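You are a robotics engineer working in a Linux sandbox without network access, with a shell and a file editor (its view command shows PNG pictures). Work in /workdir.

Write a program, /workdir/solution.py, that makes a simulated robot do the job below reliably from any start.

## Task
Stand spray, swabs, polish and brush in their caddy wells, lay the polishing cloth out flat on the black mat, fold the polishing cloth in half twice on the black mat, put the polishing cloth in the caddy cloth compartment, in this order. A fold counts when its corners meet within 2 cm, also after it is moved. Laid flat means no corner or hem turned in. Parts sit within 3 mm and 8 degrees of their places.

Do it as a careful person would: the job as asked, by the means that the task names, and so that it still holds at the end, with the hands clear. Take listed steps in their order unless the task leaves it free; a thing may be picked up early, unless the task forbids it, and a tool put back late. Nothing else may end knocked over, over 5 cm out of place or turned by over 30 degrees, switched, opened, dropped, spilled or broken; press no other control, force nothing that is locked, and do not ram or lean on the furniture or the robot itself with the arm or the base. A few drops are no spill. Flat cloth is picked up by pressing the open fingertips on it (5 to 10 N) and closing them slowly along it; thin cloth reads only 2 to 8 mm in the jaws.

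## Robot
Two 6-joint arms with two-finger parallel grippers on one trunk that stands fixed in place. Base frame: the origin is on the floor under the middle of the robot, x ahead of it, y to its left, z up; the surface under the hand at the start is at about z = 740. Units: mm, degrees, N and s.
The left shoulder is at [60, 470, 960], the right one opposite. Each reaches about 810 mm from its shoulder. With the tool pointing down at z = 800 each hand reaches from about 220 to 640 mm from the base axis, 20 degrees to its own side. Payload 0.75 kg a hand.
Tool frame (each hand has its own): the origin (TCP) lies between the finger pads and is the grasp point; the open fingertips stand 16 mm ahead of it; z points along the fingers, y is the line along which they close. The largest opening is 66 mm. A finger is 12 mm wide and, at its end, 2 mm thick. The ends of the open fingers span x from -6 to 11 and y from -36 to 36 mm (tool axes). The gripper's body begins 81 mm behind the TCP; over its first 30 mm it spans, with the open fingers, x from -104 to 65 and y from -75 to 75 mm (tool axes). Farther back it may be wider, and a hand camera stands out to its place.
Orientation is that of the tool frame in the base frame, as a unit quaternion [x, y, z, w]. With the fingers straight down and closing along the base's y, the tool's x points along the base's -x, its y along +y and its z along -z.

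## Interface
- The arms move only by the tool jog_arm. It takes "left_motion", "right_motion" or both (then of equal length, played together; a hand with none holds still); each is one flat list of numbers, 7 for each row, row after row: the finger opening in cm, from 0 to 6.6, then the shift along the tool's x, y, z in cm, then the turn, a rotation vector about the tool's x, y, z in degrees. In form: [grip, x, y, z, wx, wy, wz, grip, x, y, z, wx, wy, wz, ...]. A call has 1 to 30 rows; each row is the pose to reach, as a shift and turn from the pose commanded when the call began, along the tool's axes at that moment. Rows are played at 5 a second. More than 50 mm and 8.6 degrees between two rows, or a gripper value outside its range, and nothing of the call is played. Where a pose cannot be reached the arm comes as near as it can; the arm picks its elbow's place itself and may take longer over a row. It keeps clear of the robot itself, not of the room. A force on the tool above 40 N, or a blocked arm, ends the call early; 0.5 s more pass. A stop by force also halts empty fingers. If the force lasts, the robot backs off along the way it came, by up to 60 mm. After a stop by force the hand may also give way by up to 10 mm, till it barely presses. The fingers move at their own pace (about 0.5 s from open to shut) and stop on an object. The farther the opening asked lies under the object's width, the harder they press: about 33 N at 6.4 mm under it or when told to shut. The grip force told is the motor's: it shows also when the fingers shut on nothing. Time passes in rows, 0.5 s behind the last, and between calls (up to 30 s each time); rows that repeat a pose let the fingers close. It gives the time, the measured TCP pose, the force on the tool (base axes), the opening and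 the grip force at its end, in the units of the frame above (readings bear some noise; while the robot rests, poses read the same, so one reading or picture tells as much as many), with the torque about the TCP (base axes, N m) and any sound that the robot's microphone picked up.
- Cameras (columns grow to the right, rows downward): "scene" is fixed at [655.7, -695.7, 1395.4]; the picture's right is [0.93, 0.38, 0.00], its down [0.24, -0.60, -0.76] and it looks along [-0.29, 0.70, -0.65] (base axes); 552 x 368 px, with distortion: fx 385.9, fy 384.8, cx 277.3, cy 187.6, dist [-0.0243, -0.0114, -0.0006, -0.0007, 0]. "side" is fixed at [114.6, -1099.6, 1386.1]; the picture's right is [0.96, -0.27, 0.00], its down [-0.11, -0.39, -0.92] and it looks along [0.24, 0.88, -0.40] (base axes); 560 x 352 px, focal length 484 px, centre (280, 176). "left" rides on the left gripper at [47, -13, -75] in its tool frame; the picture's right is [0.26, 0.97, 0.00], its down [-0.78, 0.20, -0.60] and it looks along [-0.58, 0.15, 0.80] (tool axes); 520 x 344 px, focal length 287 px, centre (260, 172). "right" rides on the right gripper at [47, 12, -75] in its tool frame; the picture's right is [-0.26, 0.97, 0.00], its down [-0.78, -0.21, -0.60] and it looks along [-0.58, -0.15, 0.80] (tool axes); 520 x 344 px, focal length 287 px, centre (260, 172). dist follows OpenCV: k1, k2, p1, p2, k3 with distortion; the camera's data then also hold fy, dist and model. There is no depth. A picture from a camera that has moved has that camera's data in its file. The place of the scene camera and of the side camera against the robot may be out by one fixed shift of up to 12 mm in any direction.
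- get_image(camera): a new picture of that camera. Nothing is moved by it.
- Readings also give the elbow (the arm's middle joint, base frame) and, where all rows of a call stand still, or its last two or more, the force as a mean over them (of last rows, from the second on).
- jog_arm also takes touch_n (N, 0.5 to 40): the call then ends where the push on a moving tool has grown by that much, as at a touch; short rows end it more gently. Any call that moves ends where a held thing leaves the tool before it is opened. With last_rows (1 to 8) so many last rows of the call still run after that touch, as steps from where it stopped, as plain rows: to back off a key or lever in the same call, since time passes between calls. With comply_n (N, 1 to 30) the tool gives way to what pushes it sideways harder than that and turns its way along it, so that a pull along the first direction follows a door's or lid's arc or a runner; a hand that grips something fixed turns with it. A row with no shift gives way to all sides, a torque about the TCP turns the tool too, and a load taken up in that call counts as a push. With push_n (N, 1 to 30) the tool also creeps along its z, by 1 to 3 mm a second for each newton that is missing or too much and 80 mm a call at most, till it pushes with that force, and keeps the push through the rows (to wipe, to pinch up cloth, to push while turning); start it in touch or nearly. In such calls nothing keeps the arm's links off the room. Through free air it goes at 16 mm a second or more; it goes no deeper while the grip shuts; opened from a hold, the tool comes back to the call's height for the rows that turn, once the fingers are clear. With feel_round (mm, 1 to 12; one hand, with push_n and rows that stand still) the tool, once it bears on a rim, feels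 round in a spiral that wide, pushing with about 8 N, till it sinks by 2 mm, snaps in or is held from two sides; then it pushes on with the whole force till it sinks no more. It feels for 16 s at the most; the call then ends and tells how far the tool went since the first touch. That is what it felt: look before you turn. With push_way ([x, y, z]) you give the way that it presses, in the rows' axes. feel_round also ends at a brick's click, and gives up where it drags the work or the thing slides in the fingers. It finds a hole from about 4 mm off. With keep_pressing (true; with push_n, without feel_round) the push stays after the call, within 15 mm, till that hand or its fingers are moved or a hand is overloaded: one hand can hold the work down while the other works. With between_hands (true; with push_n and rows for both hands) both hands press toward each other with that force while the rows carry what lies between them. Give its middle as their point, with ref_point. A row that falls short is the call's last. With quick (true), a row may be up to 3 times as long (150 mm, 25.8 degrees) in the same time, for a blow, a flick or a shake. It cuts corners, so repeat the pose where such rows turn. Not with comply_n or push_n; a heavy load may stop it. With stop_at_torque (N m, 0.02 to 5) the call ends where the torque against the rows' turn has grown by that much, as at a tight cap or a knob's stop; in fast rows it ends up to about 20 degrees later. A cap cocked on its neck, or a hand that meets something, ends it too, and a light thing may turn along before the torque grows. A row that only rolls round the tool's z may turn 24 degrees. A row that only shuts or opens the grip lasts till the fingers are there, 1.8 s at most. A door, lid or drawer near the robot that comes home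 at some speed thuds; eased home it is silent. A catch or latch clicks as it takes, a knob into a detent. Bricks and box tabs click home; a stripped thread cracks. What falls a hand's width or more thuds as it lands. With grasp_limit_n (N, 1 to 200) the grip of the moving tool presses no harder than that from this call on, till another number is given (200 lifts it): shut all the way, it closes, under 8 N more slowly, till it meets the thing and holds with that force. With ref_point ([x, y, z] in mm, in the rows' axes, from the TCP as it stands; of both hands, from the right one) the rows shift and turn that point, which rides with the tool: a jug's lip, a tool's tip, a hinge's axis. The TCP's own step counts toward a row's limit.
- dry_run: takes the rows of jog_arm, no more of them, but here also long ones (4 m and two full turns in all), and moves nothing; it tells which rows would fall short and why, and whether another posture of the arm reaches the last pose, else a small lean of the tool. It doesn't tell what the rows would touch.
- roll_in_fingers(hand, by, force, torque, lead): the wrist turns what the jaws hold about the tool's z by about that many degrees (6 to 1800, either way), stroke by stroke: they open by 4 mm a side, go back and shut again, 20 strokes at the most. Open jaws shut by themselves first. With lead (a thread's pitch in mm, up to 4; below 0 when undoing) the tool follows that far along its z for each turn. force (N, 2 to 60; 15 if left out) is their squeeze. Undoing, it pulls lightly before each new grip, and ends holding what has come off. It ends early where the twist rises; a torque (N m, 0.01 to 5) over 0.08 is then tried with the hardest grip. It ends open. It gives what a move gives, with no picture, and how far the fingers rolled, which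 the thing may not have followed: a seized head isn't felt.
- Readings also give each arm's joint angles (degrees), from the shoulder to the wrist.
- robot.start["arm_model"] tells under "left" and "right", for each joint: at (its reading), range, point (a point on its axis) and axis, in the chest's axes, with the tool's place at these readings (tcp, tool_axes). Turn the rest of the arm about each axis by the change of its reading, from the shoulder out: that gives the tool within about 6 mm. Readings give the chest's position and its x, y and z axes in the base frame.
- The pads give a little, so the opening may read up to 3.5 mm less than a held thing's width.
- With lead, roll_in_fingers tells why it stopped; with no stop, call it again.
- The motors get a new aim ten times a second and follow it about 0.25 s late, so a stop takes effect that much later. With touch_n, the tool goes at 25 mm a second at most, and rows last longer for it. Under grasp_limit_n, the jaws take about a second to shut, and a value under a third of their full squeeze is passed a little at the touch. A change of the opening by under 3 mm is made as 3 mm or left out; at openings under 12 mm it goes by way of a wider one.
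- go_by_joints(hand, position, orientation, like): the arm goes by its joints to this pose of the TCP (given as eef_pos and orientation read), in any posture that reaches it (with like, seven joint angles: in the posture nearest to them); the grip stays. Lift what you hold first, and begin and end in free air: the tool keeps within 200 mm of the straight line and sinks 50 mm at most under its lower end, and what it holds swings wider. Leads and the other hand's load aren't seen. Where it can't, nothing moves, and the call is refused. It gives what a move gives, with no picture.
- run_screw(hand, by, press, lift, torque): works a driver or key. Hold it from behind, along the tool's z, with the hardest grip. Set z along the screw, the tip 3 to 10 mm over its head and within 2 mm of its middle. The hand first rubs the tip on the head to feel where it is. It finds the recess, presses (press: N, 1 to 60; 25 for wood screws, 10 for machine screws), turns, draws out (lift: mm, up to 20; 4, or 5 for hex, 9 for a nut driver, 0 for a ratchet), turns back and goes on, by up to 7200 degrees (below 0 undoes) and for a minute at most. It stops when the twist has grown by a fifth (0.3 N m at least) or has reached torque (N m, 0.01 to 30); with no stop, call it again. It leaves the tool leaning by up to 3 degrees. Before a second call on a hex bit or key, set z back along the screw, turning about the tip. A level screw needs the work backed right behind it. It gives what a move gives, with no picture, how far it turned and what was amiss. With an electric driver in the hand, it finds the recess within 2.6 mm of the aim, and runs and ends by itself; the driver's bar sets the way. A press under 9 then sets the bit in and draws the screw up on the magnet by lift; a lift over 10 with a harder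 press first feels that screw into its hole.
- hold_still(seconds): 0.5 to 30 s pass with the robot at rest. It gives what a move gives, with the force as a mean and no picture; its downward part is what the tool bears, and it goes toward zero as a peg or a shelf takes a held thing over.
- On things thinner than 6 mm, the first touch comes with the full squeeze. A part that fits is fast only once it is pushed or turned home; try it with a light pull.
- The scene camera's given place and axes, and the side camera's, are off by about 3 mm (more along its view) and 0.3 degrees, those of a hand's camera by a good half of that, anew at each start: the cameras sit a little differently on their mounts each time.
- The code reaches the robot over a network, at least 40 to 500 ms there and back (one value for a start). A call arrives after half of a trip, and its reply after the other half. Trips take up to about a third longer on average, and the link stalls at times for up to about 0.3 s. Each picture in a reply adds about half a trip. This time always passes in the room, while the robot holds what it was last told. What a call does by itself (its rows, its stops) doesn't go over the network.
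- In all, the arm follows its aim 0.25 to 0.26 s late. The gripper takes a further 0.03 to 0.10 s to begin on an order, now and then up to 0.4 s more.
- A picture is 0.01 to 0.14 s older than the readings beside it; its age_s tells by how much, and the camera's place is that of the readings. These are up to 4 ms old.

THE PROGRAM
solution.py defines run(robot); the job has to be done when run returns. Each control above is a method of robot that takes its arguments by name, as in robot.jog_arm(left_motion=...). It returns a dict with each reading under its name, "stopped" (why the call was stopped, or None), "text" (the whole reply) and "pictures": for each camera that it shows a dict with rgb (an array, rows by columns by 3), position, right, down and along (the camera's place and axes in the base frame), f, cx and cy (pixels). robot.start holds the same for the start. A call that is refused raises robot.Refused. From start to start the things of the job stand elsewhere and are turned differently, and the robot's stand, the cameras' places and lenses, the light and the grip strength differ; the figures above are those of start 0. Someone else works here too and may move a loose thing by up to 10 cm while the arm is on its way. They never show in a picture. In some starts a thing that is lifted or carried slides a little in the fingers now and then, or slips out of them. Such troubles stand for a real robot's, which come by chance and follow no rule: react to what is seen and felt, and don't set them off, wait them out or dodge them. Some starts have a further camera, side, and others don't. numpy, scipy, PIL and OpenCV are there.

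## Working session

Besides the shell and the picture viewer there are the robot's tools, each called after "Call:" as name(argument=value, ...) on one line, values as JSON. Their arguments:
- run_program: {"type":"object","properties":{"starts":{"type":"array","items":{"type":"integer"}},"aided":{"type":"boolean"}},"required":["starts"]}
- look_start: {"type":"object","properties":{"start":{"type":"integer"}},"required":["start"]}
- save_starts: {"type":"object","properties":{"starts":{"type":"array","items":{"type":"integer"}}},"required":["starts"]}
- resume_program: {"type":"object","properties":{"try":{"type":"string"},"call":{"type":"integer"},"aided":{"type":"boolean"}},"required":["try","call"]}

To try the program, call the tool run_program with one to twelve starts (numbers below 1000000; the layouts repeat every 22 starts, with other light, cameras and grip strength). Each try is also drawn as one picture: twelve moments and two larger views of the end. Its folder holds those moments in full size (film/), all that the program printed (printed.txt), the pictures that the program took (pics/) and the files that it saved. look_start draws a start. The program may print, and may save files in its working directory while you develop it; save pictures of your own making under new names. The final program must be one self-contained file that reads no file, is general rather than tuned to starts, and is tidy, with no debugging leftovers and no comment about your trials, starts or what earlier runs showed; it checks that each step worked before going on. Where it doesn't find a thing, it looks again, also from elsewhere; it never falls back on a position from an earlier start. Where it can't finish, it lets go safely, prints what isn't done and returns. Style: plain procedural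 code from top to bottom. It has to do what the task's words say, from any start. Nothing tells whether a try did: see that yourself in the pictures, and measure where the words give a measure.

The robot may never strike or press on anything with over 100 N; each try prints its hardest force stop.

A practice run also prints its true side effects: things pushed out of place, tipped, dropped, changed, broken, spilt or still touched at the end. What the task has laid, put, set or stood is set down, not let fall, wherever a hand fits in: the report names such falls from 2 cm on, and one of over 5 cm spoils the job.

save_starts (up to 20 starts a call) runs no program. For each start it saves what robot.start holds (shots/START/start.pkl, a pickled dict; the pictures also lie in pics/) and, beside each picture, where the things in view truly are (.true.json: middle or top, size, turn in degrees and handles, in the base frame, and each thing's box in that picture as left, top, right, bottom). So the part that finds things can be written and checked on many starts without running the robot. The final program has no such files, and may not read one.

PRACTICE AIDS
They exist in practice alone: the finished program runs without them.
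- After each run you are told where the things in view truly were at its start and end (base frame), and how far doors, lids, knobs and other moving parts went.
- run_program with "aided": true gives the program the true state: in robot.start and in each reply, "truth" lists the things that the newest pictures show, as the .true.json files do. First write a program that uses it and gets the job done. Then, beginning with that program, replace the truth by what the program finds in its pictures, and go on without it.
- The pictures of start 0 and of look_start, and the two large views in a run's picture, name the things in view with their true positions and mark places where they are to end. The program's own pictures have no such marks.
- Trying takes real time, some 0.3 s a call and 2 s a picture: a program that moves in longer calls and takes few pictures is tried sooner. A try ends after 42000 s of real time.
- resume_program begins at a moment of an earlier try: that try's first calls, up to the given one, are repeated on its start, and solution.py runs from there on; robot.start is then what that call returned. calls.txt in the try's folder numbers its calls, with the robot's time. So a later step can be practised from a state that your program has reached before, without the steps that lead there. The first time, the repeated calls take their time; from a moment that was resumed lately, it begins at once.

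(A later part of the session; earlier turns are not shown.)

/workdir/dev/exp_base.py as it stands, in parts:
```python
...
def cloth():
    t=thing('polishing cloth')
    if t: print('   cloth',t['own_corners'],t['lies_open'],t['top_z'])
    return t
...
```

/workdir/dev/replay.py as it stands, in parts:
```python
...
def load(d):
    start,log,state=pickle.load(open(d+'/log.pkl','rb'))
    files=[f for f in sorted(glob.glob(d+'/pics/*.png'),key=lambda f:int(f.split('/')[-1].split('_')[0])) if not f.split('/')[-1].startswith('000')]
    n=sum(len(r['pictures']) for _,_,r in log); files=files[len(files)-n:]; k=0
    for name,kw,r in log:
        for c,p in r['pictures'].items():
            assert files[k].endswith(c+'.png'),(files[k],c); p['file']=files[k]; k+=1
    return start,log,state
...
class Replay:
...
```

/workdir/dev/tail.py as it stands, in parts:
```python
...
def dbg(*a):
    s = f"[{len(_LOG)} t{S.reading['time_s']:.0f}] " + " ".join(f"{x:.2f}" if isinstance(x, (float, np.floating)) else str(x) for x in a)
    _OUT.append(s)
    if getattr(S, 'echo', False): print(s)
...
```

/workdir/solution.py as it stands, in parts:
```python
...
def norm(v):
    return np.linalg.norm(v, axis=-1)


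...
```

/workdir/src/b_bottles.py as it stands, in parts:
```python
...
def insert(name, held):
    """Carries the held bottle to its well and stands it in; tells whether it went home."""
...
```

```bash
cd /workdir; cat dev/near.py; cat dev/replay.py; grep -n "pressed\|shut\|sight_shift" runs/044_start372/dbg.txt | cut -c1-160
```

```text
"""near.py out cols crop scale cam rundir:marker ... : picture of that camera taken last before each marker line"""
import sys,re,cv2,numpy as np
sys.path.insert(0,'/workdir/dev'); from replay import *
out,cols,crop,scale,cam=sys.argv[1:6]; x0,y0,x1,y1=map(int,crop.split(',')); tiles=[]
for a in sys.argv[6:]:
    d,marker=a.split(':'); _,log,_=load(d)
    for m in list(re.finditer(r"\[(\d+) t\d+\] (%s)(.*)"%marker,open(d+"/dbg.txt").read()))[:int(__import__("os").environ.get("N",99))]:
        f=[r['pictures'][cam]['file'] for _,_,r in log[:int(m[1])] if cam in r['pictures']][-1]
        im=cv2.imread(f).astype(np.float32)[y0:y1,x0:x1]; b,g,r=np.moveaxis(im,-1,0); k=((b-r)>25)&(b>90); L=cv2.GaussianBlur(im.mean(2),(0,0),0.8)
        if k.sum()>100: e=np.clip(175+(L-np.median(L[k]))*2.5,30,255); im=np.where(k[...,None],np.stack([e,e*0.9,e*0.7],-1),im)
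        im=cv2.resize(im.astype(np.uint8),None,fx=float(scale),fy=float(scale),interpolation=cv2.INTER_CUBIC if float(scale)>1 else cv2.INTER_AREA)
        cv2.putText(im,d.split('start')[-1]+' '+(m[2]+m[3])[:24],(4,14),0,0.45,(0,255,255),1); tiles.append(im)
cols=int(cols); tiles+=[tiles[0]*0]*(-len(tiles)%cols)
cv2.imwrite(out,np.vstack([np.hstack(tiles[i:i+cols]) for i in range(0,len(tiles),cols)]))
"""exec-able helpers: load a run's log and replay a program against it"""
import pickle,glob,cv2,numpy as np,sys
class EndOfLog(BaseException): pass
def load(d):
    start,log,state=pickle.load(open(d+'/log.pkl','rb'))
    files=[f for f in sorted(glob.glob(d+'/pics/*.png'),key=lambda f:int(f.split('/')[-1].split('_')[0])) if not f.split('/')[-1].startswith('000')]
    n=sum(len(r['pictures']) for _,_,r in log); files=files[len(files)-n:]; k=0
    for name,kw,r in log:
        for c,p in r['pictures'].items():
            assert files[k].endswith(c+'.png'),(files[k],c); p['file']=files[k]; k+=1
    return start,log,state
def rgb(p):
    if 'rgb' not in p: p=dict(p,rgb=cv2.imread(p['file'])[...,::-1].copy())
    return p
class Replay:
    class Refused(Exception): pass
    def __init__(s,d,stop=None): s.start,s.log,s.state=load(d); s.i=0; s.stop=stop or len(s.log)
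    def __getattr__(s,name):
        def call(**kw):
            if s.i>=s.stop: raise EndOfLog
            n,k,r=s.log[s.i]
            if n!=name or k.get('camera')!=kw.get('camera'): print('diverged at',s.i,n,name); raise EndOfLog
            s.i+=1; return dict(r,pictures={c:rgb(p) for c,p in r['pictures'].items()})
        return call
def views_of(d,G,names=None,final=True,span=(0,10**9)):
    """yields (call number, view, reading, truth) using the run's final calibration"""
    start,log,state=load(d); S=G['S']; G['begin'](G['SimpleNamespace'](start=start))
    S.caddy_known=True
    for k in ('x','covariance','calibrated','balance'):
        if k in state: setattr(S,k,state[k])
    for i,(n,kw,r) in enumerate(log):
        if 'left_eef_pos' in r: S.reading=r
        for c,p in r['pictures'].items():
            if (names is None or c in names) and span[0]<=i+1<=span[1]: yield i+1,G['make_view'](c,rgb(p)),S.reading,{t['name']:t for t in r.get('truth',[])}
24:[90 t112] sight_shift right 222 81 25
26:[99 t122] pressed {'right': (array([-0.6,  0.9, -7.9]), 0.0)}
31:[118 t147] sight_shift right 109 88 88
33:[128 t157] pressed {'right': (array([ 0.7,  1.2, -7.2]), '')}
34:[129 t161] shut [2.2]
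39:[157 t199] sight_shift left 110 25 25
40:[158 t199] sight_shift right 111 89 89
42:[169 t211] pressed {'left': (array([ 3. , -3.4, -5.1]), ''), 'right': (array([ 2.5, -1.3, -7.1]), '')}
43:[170 t219] shut [2.8, 2.5]
51:[206 t276] sight_shift left 197 0 0
52:[207 t276] sight_shift right 176 89 89
54:[217 t289] pressed {'left': (array([ 2.2, -2.2, -3.7]), 0.0), 'right': (array([ 0.4,  0.8, -7.6]), 0.0)}
57:[245 t327] sight_shift left 131 124 124
58:[246 t327] sight_shift right 131 4 4
60:[255 t339] pressed {'left': (array([ 0.1, -1. , -4.2]), 0.0), 'right': (array([ 2.5, -0.3, -8.1]), 0.0)}
65:[286 t381] sight_shift left 481 189 189
66:[287 t381] sight_shift right 468 259 259
68:[298 t393] pressed {'left': (array([ 2.1, -2.6, -3.9]), ''), 'right': (array([ 0.8, -1.9, -7.3]), '')}
69:[299 t402] shut [2.5, 2.2]
74:[330 t445] sight_shift left 663 157 157
75:[331 t445] sight_shift right 700 351 351
77:[341 t454] pressed {'left': (array([-0.2, -1.8, -4.1]), '')}
78:[343 t458] shut 2.50 D3,4,296,298,295,298 top18
79:[355 t475] pressed {'left': (array([ 3.1, -5.1, -4. ]), '')}
80:[357 t479] shut 2.80 D3,4,294,296,293,296 top21
81:[369 t496] pressed {'left': (array([ 1.4, -1.3, -3.8]), '')}
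82:[371 t505] shut 4.20 D3,3,291,295,291,294 top23
98:[462 t610] sight_shift left 114 0 0
99:[463 t610] sight_shift right 116 0 0
101:[475 t623] pressed {'left': (array([ 2.3, -4.5, -1.3]), ''), 'right': (array([ 2.5,  3.4, -2.3]), '')}
102:[476 t631] shut [0.0, 2.2]
111:[499 t660] sight_shift left 205 68 68
113:[507 t669] pressed {'left': (array([ 1.5, -2.3, -2.1]), '')}
114:[508 t672] shut [2.0]
```

```bash
cd /workdir && cat > dev/spine.py <<'EOF'
"""spine.py out rundirs: left camera at each spine press"""
import sys,re,cv2,numpy as np
sys.path.insert(0,'/workdir/dev'); from replay import *
tiles=[]
for d in sys.argv[2:]:
    L=open(d+'/dbg.txt').read().split('\n'); log=None; k=0
    for i,l in enumerate(L):
        if '] SEE' in l: k=0
        m=re.match(r"\[(\d+) t\d+\] shut (\d\.\d)",l)
        if not m: continue
        k+=1
        p=[x for x in L[:i] if '] pressed' in x][-1]; n=int(p[1:p.index(' ')])
        log=log or load(d)[1]
        f=[r['pictures']['left']['file'] for _,_,r in log[:n+1] if 'left' in r['pictures']][-1]
        im=cv2.imread(f)
        if im is None: continue
        im=im.astype(np.float32)[20:200,130:400]; b,g,r=np.moveaxis(im,-1,0); kk=((b-r)>25)&(b>90); Lg=cv2.GaussianBlur(im.mean(2),(0,0),0.8)
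        if kk.sum()>100: e=np.clip(175+(Lg-np.median(Lg[kk]))*2.5,30,255); im=np.where(kk[...,None],np.stack([e,e*0.9,e*0.7],-1),im)
        im=im.astype(np.uint8).copy()
        cv2.putText(im,f"{d[5:8]}_{d.split('start')[-1]}#{k} {m[2]}",(4,14),0,0.5,(0,255,255),1); tiles.append((k>1,float(m[2]),im))
tiles=[t[2] for t in sorted(tiles,key=lambda t:t[:2])]
cols=6; tiles+=[tiles[0]*0]*(-len(tiles)%cols); print(len(tiles))
cv2.imwrite(sys.argv[1],np.vstack([np.hstack(tiles[i:i+cols]) for i in range(0,len(tiles),cols)]))
EOF
python3 dev/spine.py view/a.png runs/043_* runs/044_*
```

```text
30
```

View /workdir/view/a.png

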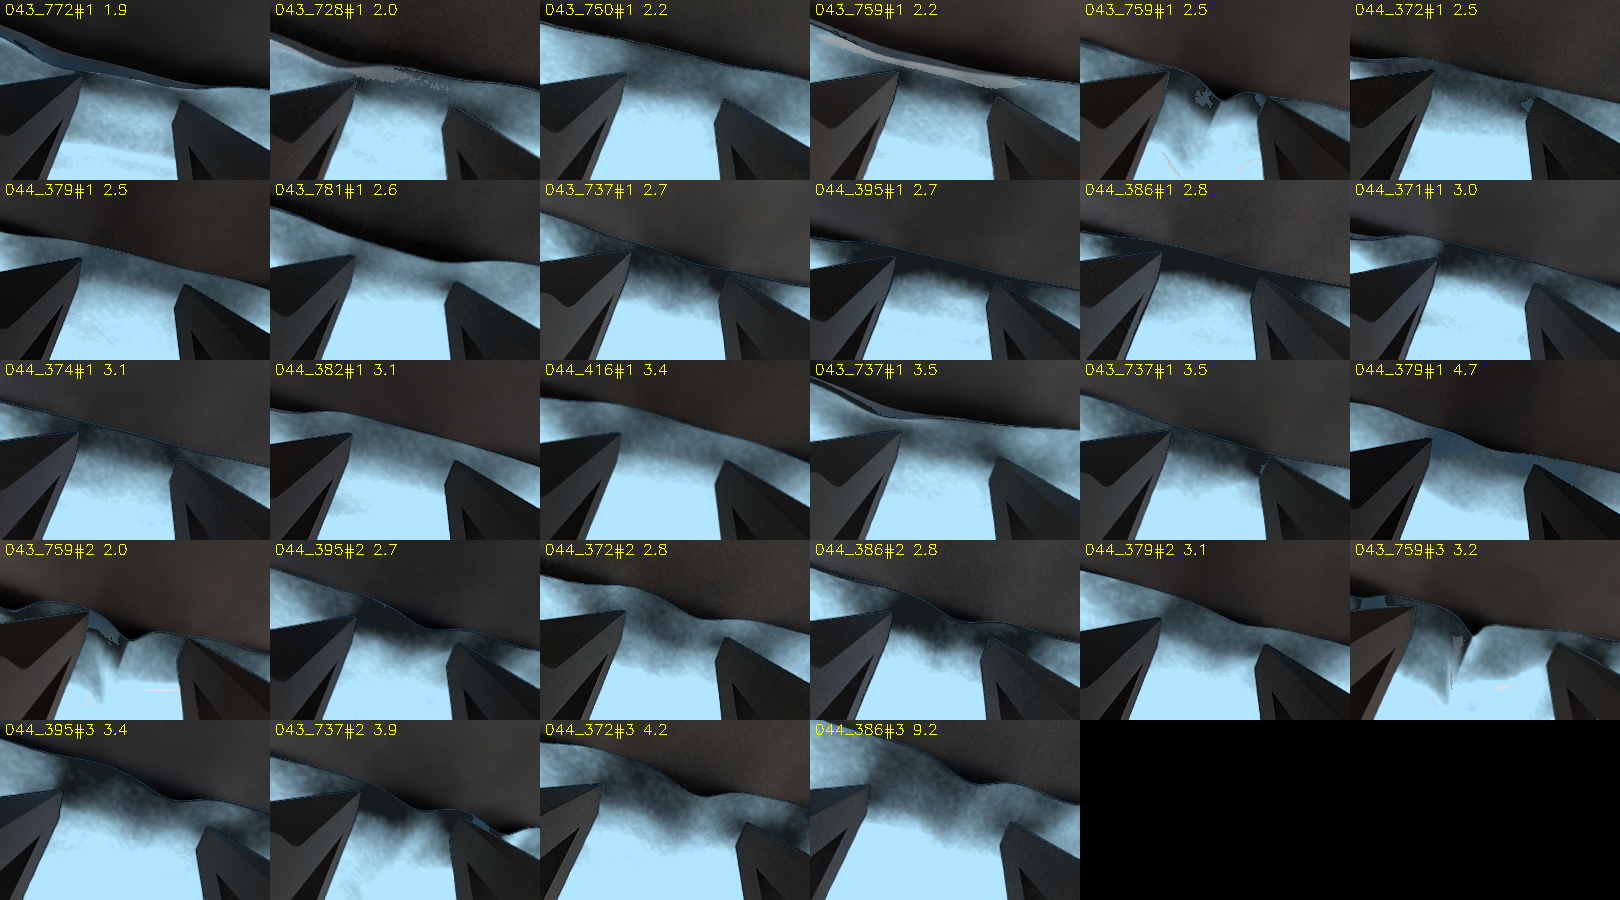

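```bash
cd /workdir && for s in 371 372 379 388 393 394 395 415 416; do grep -A1 "TRY uncurl" runs/044_start$s/dbg.txt | tail -1; done; cat runs/04[0-4]_*/dbg.txt | grep sight_shift | awk '$6>8 && $7<0.6*$6 {print $4,$5,$6,$7}' | sort -k4n | tr '\n' ';'; cat dev/common.py
```

```text
[94 t136] sight_shift right 216 57 7
[90 t112] sight_shift right 222 81 25
[132 t184] sight_shift right 217 97 97
[98 t107] sight_shift right 247 98 17
[91 t94] sight_shift right 224 65 19
[89 t117] sight_shift right 226 64 8
[91 t96] sight_shift right 223 65 23
[95 t111] sight_shift right 266 72 17
[90 t108] sight_shift right 273 84 34
right 216 57 7;right 226 64 8;left 120 27 13;right 247 98 17;right 266 72 17;right 224 65 19;right 223 65 23;right 222 81 25;right 118 55 30;right 107 84 31;right 106 83 34;right 107 86 34;right 127 59 34;right 273 84 34;right 107 86 35;right 106 88 37;right 107 84 37;right 107 86 37;right 106 89 39;right 106 91 40;right 107 91 40;right 107 90 41;right 107 90 41;right 107 91 41;right 122 99 42;right 117 99 46;right 118 100 49;right 119 98 55;right 117 100 57;right 117 102 58;right 117 100 59;right 120 104 59;

import os
START=int(os.getcwd().split('start')[-1].split('_')[0]) if 'start' in os.getcwd() else 0
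V={}
def mism(way=None):
    snap('scene'); t=truth('polishing')
    if not t: return ''
    c=np.array(t['own_corners']); d=lambda i,j:int(norm(c[i]-c[j]))
    out='D%d,%d,%d,%d,%d,%d top%d'%(d(0,3),d(1,2),d(0,1),d(3,2),d(0,2),d(1,3),t['top_z']-740)
    if way is not None:
        l=np.c_[to_frame(np.r_[c[:,:2].mean(0),way],c),c[:,2]-740]; out+=' '+''.join('(%d,%d,%d)'%tuple(np.round(p)) for p in l)
    return out
def true_corner(p,r=25):
    t=truth('polishing')
    if not t: return ''
    d=norm(np.array(t['own_corners'])[:,:2]-p); return 'c%d:%d'%(d.argmin(),d.min()) if d.min()<r else ''
def report(history,cloth,box):
    I=lambda v:','.join('%d'%round(x) for x in v); m=mism(box.yaw if cloth.share<0.56 and history[-1:] and history[-1][:4] in('fold','stow') else None); t=truth('polishing')
    dbg('SEE',(history or ['-'])[-1],'s%.2f'%cloth.share,'%dx%d'%(box.depth,box.width),'S'+I(box.sides),'d'+I(box.dents),'h%d'%box.hollow,'o%.2f'%t['lies_open'] if t else '',m,'|',np.degrees(box.yaw),to_frame(frame('mat'),cloth.middle),tcloth())
def local(xy,way,near):
    snap('scene'); t=truth('polishing')
    if not t: return ''
    c=np.array(t['own_corners']); c=c[norm(c[:,:2]-near).argmin()]; return '(%d,%d,%d)'%(*np.round(to_frame(np.r_[xy,way],c)),c[2]-740)
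def stop_here(*a): return False
```

```bash
cd /workdir && cat src/b_bottles.py
```

```text
# ---------------------------------------------------------------- finding the bottles

# body and cap: radius, lowest and highest point of the cylinder; hold: height of the grasp point
BOTTLES = {
    "spray": SimpleNamespace(body=(16.0, 3, 73), cap=(6.0, 92, 102), colours=("white", "blue"), hold=64),
    "swabs": SimpleNamespace(body=(13.0, 3, 70), cap=(13.5, 72, 82), colours=("green", "white"), hold=62),
    "polish": SimpleNamespace(body=(12.0, 3, 55), cap=(7.5, 63, 74), colours=("yellow", "black"), hold=52),
    "brush": SimpleNamespace(body=(8.8, 3, 55), cap=(7.7, 66, 80), colours=("red", "black"), hold=52),
}
# the mix of red, green and blue in which each colour stands out from table, mat and caddy
INK = {"white": (0, 0, 1), "blue": (-1, 0, 1), "green": (-1, 1, 0), "yellow": (0, 1, -1), "red": (1, -1, 0),
       "black": (0, -1, 0)}


def colour_map(view, colour):
    """How much each pixel has this colour, from 0 to 1."""
    r, g, b = np.moveaxis(view.rgb / view.light[..., None], -1, 0)
    if colour == "blue":
        return ramp(b - g, 0.22, 0.38) * ramp(b - r, 0.35, 0.55)
    if colour == "green":
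        return ramp(g - np.maximum(r, b), 0.25, 0.5)
    if colour == "yellow":
        return ramp(g - b, 0.44, 0.62) * ramp(-np.abs(r - g - 0.3), -0.4, -0.28)
    if colour == "red":
        return ramp(r - g, 0.42, 0.7) * ramp(b - g, -0.5, -0.38)
    if colour == "black":
        return ramp(-view.light, -160, -125) * ramp(-view.colourful, -0.5, -0.33)
    return ramp(view.light, 125, 160) * ramp(-view.colourful, -0.38, -0.25)


def bottle_evidence(view, name, feet, axis):
    """For each foot: how well the picture shows this bottle there, and how much of it is in sight."""
    bottle = BOTTLES[name]
    body, cap = (colour_map(view, colour) for colour in bottle.colours)
    if name == "spray":
        body = np.maximum(body, cap)
    height = (view.p - feet) @ axis
    towards = view.p - feet - height[:, None] * axis
    distance, towards = norm(towards), unit(towards)
    side = np.cross(axis, towards)

    def share(image, places, hiding):
        h, t, s = np.array(places, float).T[..., None]
        pixels = project(view, feet + h[..., None] * axis + t[..., None] * towards + s[..., None] * side)
        seen = sample(view.free, pixels, 0)
        for radius, low, top in hiding:
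            for level in np.linspace(low, top, 4):
                way = (level - h) / (height - h)
                seen = seen * ((way < 0) | (np.hypot(t + way * (distance - t), s * (1 - way)) > radius + 1))
        return (sample(image, pixels) * seen).sum(0) / np.maximum(seen.sum(0), 1), seen.mean(0)

    radius, _, top = bottle.body
    heights = np.linspace(18, top - 4, 6)
    inner, seen = share(body, [(h, t * radius, s * radius) for h in heights
                               for t, s in ((0.7, -0.6), (0.9, 0), (0.7, 0.6))], [bottle.cap])
    outer, _ = share(body, [(h, 0, s * (radius + 5)) for h in heights for s in (-1, 1)]
                     + [(0, radius + 6, 0), (0, radius + 12, 0)], [bottle.body, bottle.cap])
    radius, _, top = bottle.cap
    crown, cap_seen = share(cap, [(top - 2, *(radius * 0.6 * direction(a))) for a in range(6)], [])
    return np.sqrt(np.maximum(inner - outer, 0) * (0.05 + 0.95 * crown)), seen * cap_seen


def search_bottle(views, name, centre=(450, 150), half=(290, 470), lying=False):
    """The best score, foot and axis for a bottle standing or lying in an area of the table."""
    radius, _, top = BOTTLES[name].body
    middles = at(table_grid(centre, half, 3.0).reshape(-1, 2), TABLE + (radius if lying else top / 2))
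    coloured = sum(sample(colour_map(view, colour), project(view, middles), 0) for view in views
                   for colour in BOTTLES[name].colours if colour != "black")
    x, y = to_frame(frame("mat"), middles).T
    middles = middles[(coloured > 0.4) & (x > -280) & (y < 560)]
    axes = at(direction(np.radians(np.arange(0, 360, 10))).T, 0) if lying else UP[None]
    best = (0.0, None, None)
    for axis in axes if len(middles) else []:
        feet = middles - axis * top / 2
        fits, seen = np.moveaxis([bottle_evidence(view, name, feet, axis) for view in views], 1, 0)
        score = (fits * seen).sum(0) / (seen.sum(0) + 0.2)
        if score.max() > best[0]:
            best = (score.max(), feet[score.argmax()], axis)
    dbg("search", name, lying, *best)
    return best


def bottle_outline(name, foot, axis, eye):
    """Points on the silhouette of body and cap as seen from eye, the way along it and the way into it."""
    towards = eye - foot - ((eye - foot) @ axis) * axis
    distance, towards = norm(towards), unit(towards)
    side = np.cross(axis, towards)
    rows = []
    for (radius, low, top), end in ((BOTTLES[name].body, 1), (BOTTLES[name].cap, -1)):
        angle = np.arccos(min(radius / distance, 0.95))
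        for sign in (-1, 1):
            radial = np.cos(angle) * towards + sign * np.sin(angle) * side
            rows += [(foot + h * axis + radius * radial, axis, -radial) for h in np.linspace(low + 2, top - 2, 10 + 5 * end)]
        for angle in np.linspace(-1.1, 1.1, 13):
            radial = end * (np.cos(angle) * towards + np.sin(angle) * side)
            rim = foot + (1.5 if end > 0 else top - 0.3) * axis + (radius - 0.2) * radial
            rows.append((rim, np.cross(axis, radial), -radial))
    return np.moveaxis(np.array(rows), 1, 0)


def fit_bottle(view, name, foot, axis, shifts, turns, spans=(6, 4, 2.5)):
    """Fits a bottle's silhouette. The rows of shifts and turns span one sigma of its freedom.

    The turns are about the grasp point. Returns foot, axis and the share of the outline that fits.
    """
    freedom = np.array([np.r_[v, 0, 0, 0] for v in shifts] + [np.r_[0, 0, 0, v] for v in turns])
    hold = BOTTLES[name].hold
    body, cap = (view.rgb @ INK[colour] for colour in BOTTLES[name].colours)

    def placed(v):
        change = v @ freedom
        turned = rot(change[3:]) @ axis
        return foot + change[:3] + hold * (axis - turned), turned

    x = np.zeros(len(freedom))
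    for span in spans:
        points, tangents, inward = bottle_outline(name, *placed(x), view.p)
        pixels = project(view, points)
        normals = unit((project(view, points + tangents) - pixels)[:, ::-1] * [-1, 1])
        normals *= np.sign(((project(view, points + inward) - pixels) * normals).sum(1))[:, None]
        offsets = np.arange(-span - 3, span + 3.1, 0.5)
        lines = pixels[:, None] + normals[:, None] * offsets[:, None]
        free = sample(view.free, lines) > 0.99
        profiles = np.r_[sample(body, lines[:43]), sample(cap, lines[43:])]
        found, shift = strongest_step(profiles, free[:, :-12] & free[:, 12:], offsets, 10)
        edges = pixels + normals * shift[:, None]

        def residual(v):
            return ((project(view, bottle_outline(name, *placed(v), view.p)[0]) - edges) * normals).sum(1)[found]

        x, _ = robust_fit(residual, x, np.zeros(len(x)), np.eye(len(x)), span / 2, span / 3)
    return (*placed(x), (np.abs(residual(x)) < 1.5).sum() / max(free[:, 6:-6].all(1).sum(), 20))


def sight_bottle(view, name, reach=130):
    """Updates a standing bottle's place from one picture; tells whether it was seen."""
    score, *found = search_bottle([view], name, S.bottles[name][0][:2], (reach, reach))
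    if score > 0.4:
        foot, axis, quality = fit_bottle(view, name, *found, 3 * np.eye(3)[:2], [])
        dbg("sight", name, foot, quality, truth(TRUE[name]) and truth(TRUE[name])["centre"])
        S.bottles[name] = (foot, axis) if quality > 0.4 else found
    return score > 0.4


def survey():
    """Looks over the table until every bottle that is not in its well has been seen."""
    names = [name for name in BOTTLES if name not in S.filled]
    views = []
    for x, yaw in ((320, 0.0), (450, -0.5), (290, -1.2), (580, None)):
        views += [calibrate(snap_at("left", at((x, y), TABLE + 30), 340, yaw, 0.36)) for y in range(420, -90, -100)]
        best = {name: search_bottle(views, name) for name in names}
        for name in names:
            if best[name][0] < 0.55:
                best[name] = max(best[name], search_bottle(views, name, lying=True), key=lambda option: option[0])
            S.bottles[name] = best[name][1:] if best[name][0] > 0.25 else None
        if min(option[0] for option in best.values()) > 0.5:
            return


# ---------------------------------------------------------------- standing the bottles in their wells

def well_rim(name):
    return at(from_frame(frame("caddy"), WELLS[name][:2]), CADDY_TOP)


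def other_bottles(name):
    """Place, radius and top of every other bottle."""
    return [(place[0][:2], BOTTLES[other].body[0], place[0][2] + BOTTLES[other].cap[2] * place[1][2])
            for other, place in S.bottles.items() if other != name and place]


def grasp_axes(name, point):
    """The most upright reachable tool axes that keep the open fingers away from the other bottles."""
    best = (-np.inf, None)
    for turn in np.radians(np.arange(-75, 76, 7.5)):
        for lean in np.radians(np.arange(0, 41, 4)):
            axes = tool_axes(outward("left", point) + turn, lean)
            if all(reachable("left", point + rise * UP, axes) for rise in (0, 50, 110)):
                room = 25.0
                for xy, radius, top in other_bottles(name):
                    x, y = np.abs(to_frame(np.r_[point[:2], outward("left", point) + turn], xy))
                    spread = BOTTLES[name].body[0] + 16 + 0.45 * max(top + TIP - point[2], 0)
                    room = min(room, norm(np.maximum([x - 18, y - spread], 0)) - radius)
                best = max(best, (room - 4 * abs(turn) - 60 * lean, axes), key=lambda option: option[0])
                break
    return best[1]


def creep(hand, goal, axes, step=4.0, free_above=0.0):
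    """Goes straight down in short steps while working off the sideways error.

    Below the height free_above it ends where the hand no longer follows; tells whether it arrived.
    """
    height = pose(hand)[0][2]
    while height > goal[2] + 0.01:
        height = max(height - step, goal[2])
        free = pose(hand)[0][2] > free_above
        lag = pose(hand)[0][2] - aim(hand)[0][2]
        rebase(hand, np.array([0.7, 0.7, 0.7 * free]), 0.3 * free)
        if go(hand, at(goal, height), axes, speed=5 * step + 5) or (not free and lag > 7):
            return False
    return abs(pose(hand)[0][2] - goal[2]) < 4


def pick_standing(name):
    """Takes a standing bottle; returns its foot and axis in the tool's frame, or None."""
    bottle = BOTTLES[name]
    opening = min(2 * bottle.body[0] + 26, OPEN)
    for _ in range(4):
        foot = S.bottles[name][0]
        point = foot + bottle.hold * UP
        axes = grasp_axes(name, point)
        if axes is None:
            return None
        above = max([TABLE + bottle.cap[2]] + [top for xy, _, top in other_bottles(name) if norm(xy - foot[:2]) < 110])
        back = -35 * direction(heading(-axes[:, 0]))
        travel("left", at(point[:2] + back, above + 45), axes, TABLE + 150, opening=OPEN)
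        if not sight_bottle(look("left"), name):
            return None
        if norm(S.bottles[name][0] - foot) > 20:
            continue
        foot = S.bottles[name][0]
        go("left", at(foot, above + 30), axes, 120, opening)
        settle({"left": (at(foot, above + 30), axes)}, 2.5, 2)
        if not sight_bottle(look("left"), name, 24) or norm(S.bottles[name][0] - foot) > 8:
            continue
        point = S.bottles[name][0] + bottle.hold * UP
        if go("left", point + 16 * UP, axes, 70):
            go("left", at(point, above + 45))
            continue
        creep("left", point, axes, 8)
        settle({"left": (point, axes)}, 1.8, 2)
        set_grip("left", 2 * bottle.body[0] + 6, 2)
        set_grip("left", 0, 4)
        p, axes = pose("left")
        dbg("grip", name, grip_width("left"), p - point, S.reading["left_finger_force"])
        if holding(name):
            in_tool = axes.T @ (S.bottles[name][0] - p)
            return in_tool - [0, (in_tool + bottle.hold * axes[2])[1], 0], axes[2]
        set_grip("left", opening)
        go("left", at(point, above + 45))
    return None


def holding(name):
    return -6 < grip_width("left") - 2 * BOTTLES[name].body[0] < 3


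def carry_route(name, start, end):
    """A short way for a bottle's foot that stays low and clear of the other bottles."""
    best = (np.inf, None, None)
    for via in [(start + end) / 2] + list(table_grid((start + end) / 2, (150, 150), 30).reshape(-1, 2)):
        route = np.r_[np.linspace(start, via, 20), np.linspace(via, end, 20)]
        height = CADDY_TOP + 32
        for xy, radius, top in other_bottles(name):
            if norm(route - xy).min() < min(radius + 44, norm(start - xy) - 1, norm(end - xy) - 1):
                height = max(height, top + 28)
        cost = norm(via - start) + norm(end - via) + 5 * height + 1000 * (not 220 < norm(via - SHOULDER["left"][:2]) < 570)
        best = min(best, (cost, via, height), key=lambda option: option[0])
    return best[1:]


def upright_axes(held, yaw):
    """Tool axes that hold the bottle upright, with the fingers closing across the heading yaw."""
    up = held[1]
    across = unit(np.array([0.0, 1.0, 0.0]) - up[1] * up)
    return rz(yaw) @ np.array([np.cross(across, up), across, up])


def measure_held(name, held):
    """Looks at the bottle in the hand and at the caddy; returns the bottle's foot and axis in the tool's frame."""
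    view = look("left")
    p, axes = pose("left")
    fits = []
    for slide, swing in [(0, 0)] + [(slide, swing) for slide in (0, 7, 14, 21) for swing in (0, -0.15, 0.15)]:
        turn = ry(swing)
        fits.append(fit_bottle(view, name, p + axes @ turn @ (held[0] - slide * held[1]), axes @ turn @ held[1],
                               axes.T * [[3], [1.5], [3]], axes.T[:2] * [[0.015], [0.04]], (10, 6, 4, 2.5)))
        if fits[0][2] > 0.7:
            break
    foot, axis, quality = max(fits, key=lambda fit: fit[2])
    dbg("held", name, axes.T @ (foot - p), axes.T @ axis * 57, quality, len(fits), view.hits, "off", foot - well_rim(name), truth(TRUE[name]))
    return (axes.T @ (foot - p), axes.T @ axis) if quality > 0.5 else held


def insert(name, held):
    """Carries the held bottle to its well and stands it in; tells whether it went home."""
    p, axes = pose("left")
    start = (p + axes @ held[0])[:2]
    via, height = carry_route(name, start, well_rim(name)[:2])
    yaw = frame("caddy")[2]
    first, last = aim("left")[1], upright_axes(held, yaw)
    middle = rot(rotvec(last @ first.T) / 2) @ first
    for xy, turned in ((start, first), (via, middle), (well_rim(name), last)):
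        go("left", at(xy, height + 6) - turned @ held[0], turned, 130)
        if not holding(name):
            return False
        rebase("left", 0.5, 0.3)
    for _ in range(3):
        for gap in (30, 12, 3):
            axes = upright_axes(held, yaw)
            goal = well_rim(name) + gap * UP - axes @ held[0]
            if pose("left")[0][2] > goal[2] + 24:
                go("left", goal + 14 * UP, axes, 70)
            creep("left", goal, axes, 6 if gap > 10 else 3, free_above=goal[2] - gap + 10)
            held = measure_held(name, held)
        goal = well_rim(name) - axes @ held[0]
        if not creep("left", goal - 14 * UP, axes, 3, free_above=goal[2] + 10):
            dbg("blocked", pose("left")[0] - goal, S.reading["left_wrist_force"])
            feel = {"feel_round": 4} if pose("left")[0][2] > goal[2] - 5 else {}
            play({"left": [(*aim("left"), 0)] * 8}, push_n=7, push_way=[float(v) for v in -axes[2]], **feel)
            rebase("left")
        dbg("sunk", pose("left")[0] - goal, S.reading["left_wrist_force"])
        loosen("caddy", 1.5, 0.01)
        if pose("left")[0][2] < goal[2] - 8 and norm((pose("left")[0] - goal)[:2]) < 7.5:
            creep("left", at(pose("left")[0], goal[2] - 30), axes, 4, free_above=np.inf)
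            dbg("home", pose("left")[0] - goal, S.reading["left_wrist_force"], truth(TRUE[name]))
            return True
        go("left", goal + 30 * UP, axes, 70)
        held = measure_held(name, held)
        if not holding(name):
            return False
        if norm(held[1] - first.T @ UP) > 0.09:
            break
    stand_back(name, held, (start, via), height, heading(-first[:, 0]))
    return False


def stand_back(name, held, route, height, yaw):
    """Stands the held bottle on the table where it came from."""
    axes = upright_axes(held, yaw)
    for xy in (well_rim(name), *route[::-1]):
        go("left", at(xy, height + 6) - axes @ held[0], axes, 130)
        rebase("left", 0.5, 0.3)
    goal = at(route[0], TABLE) - axes @ held[0]
    creep("left", goal - 8 * UP, axes, 4, free_above=goal[2] + 4)


def seated(name):
    """Looks whether the bottle stands on the floor of its well."""
    seat = at(well_rim(name), CADDY_FLOOR)
    view = calibrate(snap_at("left", seat + 40 * UP, 230, frame("caddy")[2] - 0.9, row=-0.15))
    foot, _, quality = fit_bottle(view, name, seat, UP, np.diag([0.7, 0.7, 5.0]), [])
    shown = bottle_evidence(view, name, seat[None], UP)[0][0]
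    dbg("seated", name, foot - seat, quality, shown, truth(TRUE[name]), truth("disc") and truth("disc")["centre"])
    return quality > (0.33 if shown > 0.12 else 0.6) and foot[2] < seat[2] + 4


def stand_bottle(name):
    for _ in range(6):
        if not S.bottles.get(name):
            survey()
        held = S.bottles[name] and S.bottles[name][1][2] > 0.5 and pick_standing(name)
        home = held and insert(name, held)
        rebase("left", np.array([0.7, 0.7, 0.5]))
        go("left", aim("left")[0], opening=2 * BOTTLES[name].body[0] + 22)
        go("left", at(aim("left")[0], TABLE + 170), speed=120)
        set_grip("left", OPEN, 2)
        if home and seated(name):
            S.filled.add(name)
            S.bottles[name] = (at(well_rim(name), CADDY_FLOOR), UP)
            return
        dbg("RETRY", name, held, home, truth(TRUE[name]))
        S.bottles[name] = None
    raise Unfinished(f"the {name} would not go into its well")
```

```bash
cd /workdir && cp solution.py dev/sol_044.py && cat > dev/t_shift.py <<'EOF'
import sys,os,numpy as np
sys.path.insert(0,'/workdir/dev'); from replay import *
for a in sys.argv[1:]:
    s,stop=map(int,a.split(':'))
    G={}; exec(open('/workdir/dev/sol_044.py').read(),G); G['START']=s; G['checkpoint']=lambda *a,**k:None
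    old=G['sight_shift']; norm=G['norm']
    def new(view,cloth,point,radius):
        raised=np.fmax.reduce(G['cloth_layers'](cloth.views,cloth.edge-6*cloth.inward,742.))>0.5
        near=norm(cloth.edge-point)<radius
        lines=cloth.edge[:,None]+cloth.inward[:,None]*np.arange(-11.75,12,0.5)[:,None]
        pr=G['cloth_layers']([view],lines,742.)[0]; seen=np.isfinite(pr).all(1); inner=seen&(pr[:,-3:].mean(1)>0.7); found=inner&(pr[:,:3].mean(1)<0.3)
        f=lambda k:'%d/%d/%d'%((found&k).sum(),(inner&k).sum(),(seen&k).sum())
        print(s,R.i,view.name,'%.2f'%cloth.share,'near',f(near),'flat',f(near&~raised),'all',f(near|True),'raised%.2f'%raised.mean())
        return old(view,cloth,point,radius)
    G['sight_shift']=new
    R=Replay(f'/workdir/runs/044_start{s}',stop)
    try: G['_run'](G['_Proxy'](R))
    except EndOfLog: pass
EOF
timeout 550 python dev/t_shift.py 371:110 388:115 393:108 394:106 415:112 374:440 2>&1 | cut -c1-150
```

```text
371 94 right 0.34 near 7/57/57 flat 5/5/5 all 115/165/167 raised0.31
371 110 right 0.34 near 31/84/84 flat 27/27/27 all 194/257/257 raised0.31
388 98 right 0.31 near 17/96/98 flat 17/30/32 all 232/325/327 raised0.30
388 114 right 0.31 near 30/55/55 flat 30/30/30 all 227/252/252 raised0.32
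393 91 right 0.34 near 19/65/65 flat 17/17/17 all 114/160/168 raised0.33
393 107 right 0.34 near 41/90/90 flat 37/37/37 all 206/265/266 raised0.32
394 89 right 0.31 near 8/64/64 flat 6/6/6 all 115/171/175 raised0.37
394 105 right 0.31 near 60/100/100 flat 42/43/43 all 183/263/263 raised0.36
415 95 right 0.34 near 17/66/72 flat 0/1/1 all 171/222/238 raised0.31
415 111 right 0.34 near 35/86/86 flat 29/29/29 all 198/265/266 raised0.33
374 89 right 0.30 near 88/88/88 flat 88/88/88 all 208/241/241 raised0.48
374 125 left 0.62 near 98/98/98 flat 98/98/98 all 498/507/507 raised0.13
374 126 right 0.62 near 101/101/101 flat 101/101/101 all 490/490/490 raised0.13
374 174 left 0.96 near 0/0/0 flat 0/0/0 all 52/52/52 raised0.00
374 175 right 0.96 near 0/0/0 flat 0/0/0 all 131/131/131 raised0.00
374 213 left 0.98 near 131/131/131 flat 131/131/131 all 189/189/189 raised0.00
374 214 right 0.98 near 0/0/0 flat 0/0/0 all 158/158/158 raised0.00
374 255 left 1.00 near 162/162/162 flat 162/162/162 all 344/344/358 raised0.00
374 256 right 1.00 near 283/283/283 flat 283/283/283 all 455/455/455 raised0.00
374 299 left 0.51 near 151/151/151 flat 151/151/151 all 320/320/320 raised0.00
374 300 right 0.51 near 353/353/353 flat 353/353/353 all 353/353/353 raised0.00
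374 402 left 0.27 near 70/70/70 flat 70/70/70 all 108/108/108 raised0.01
```

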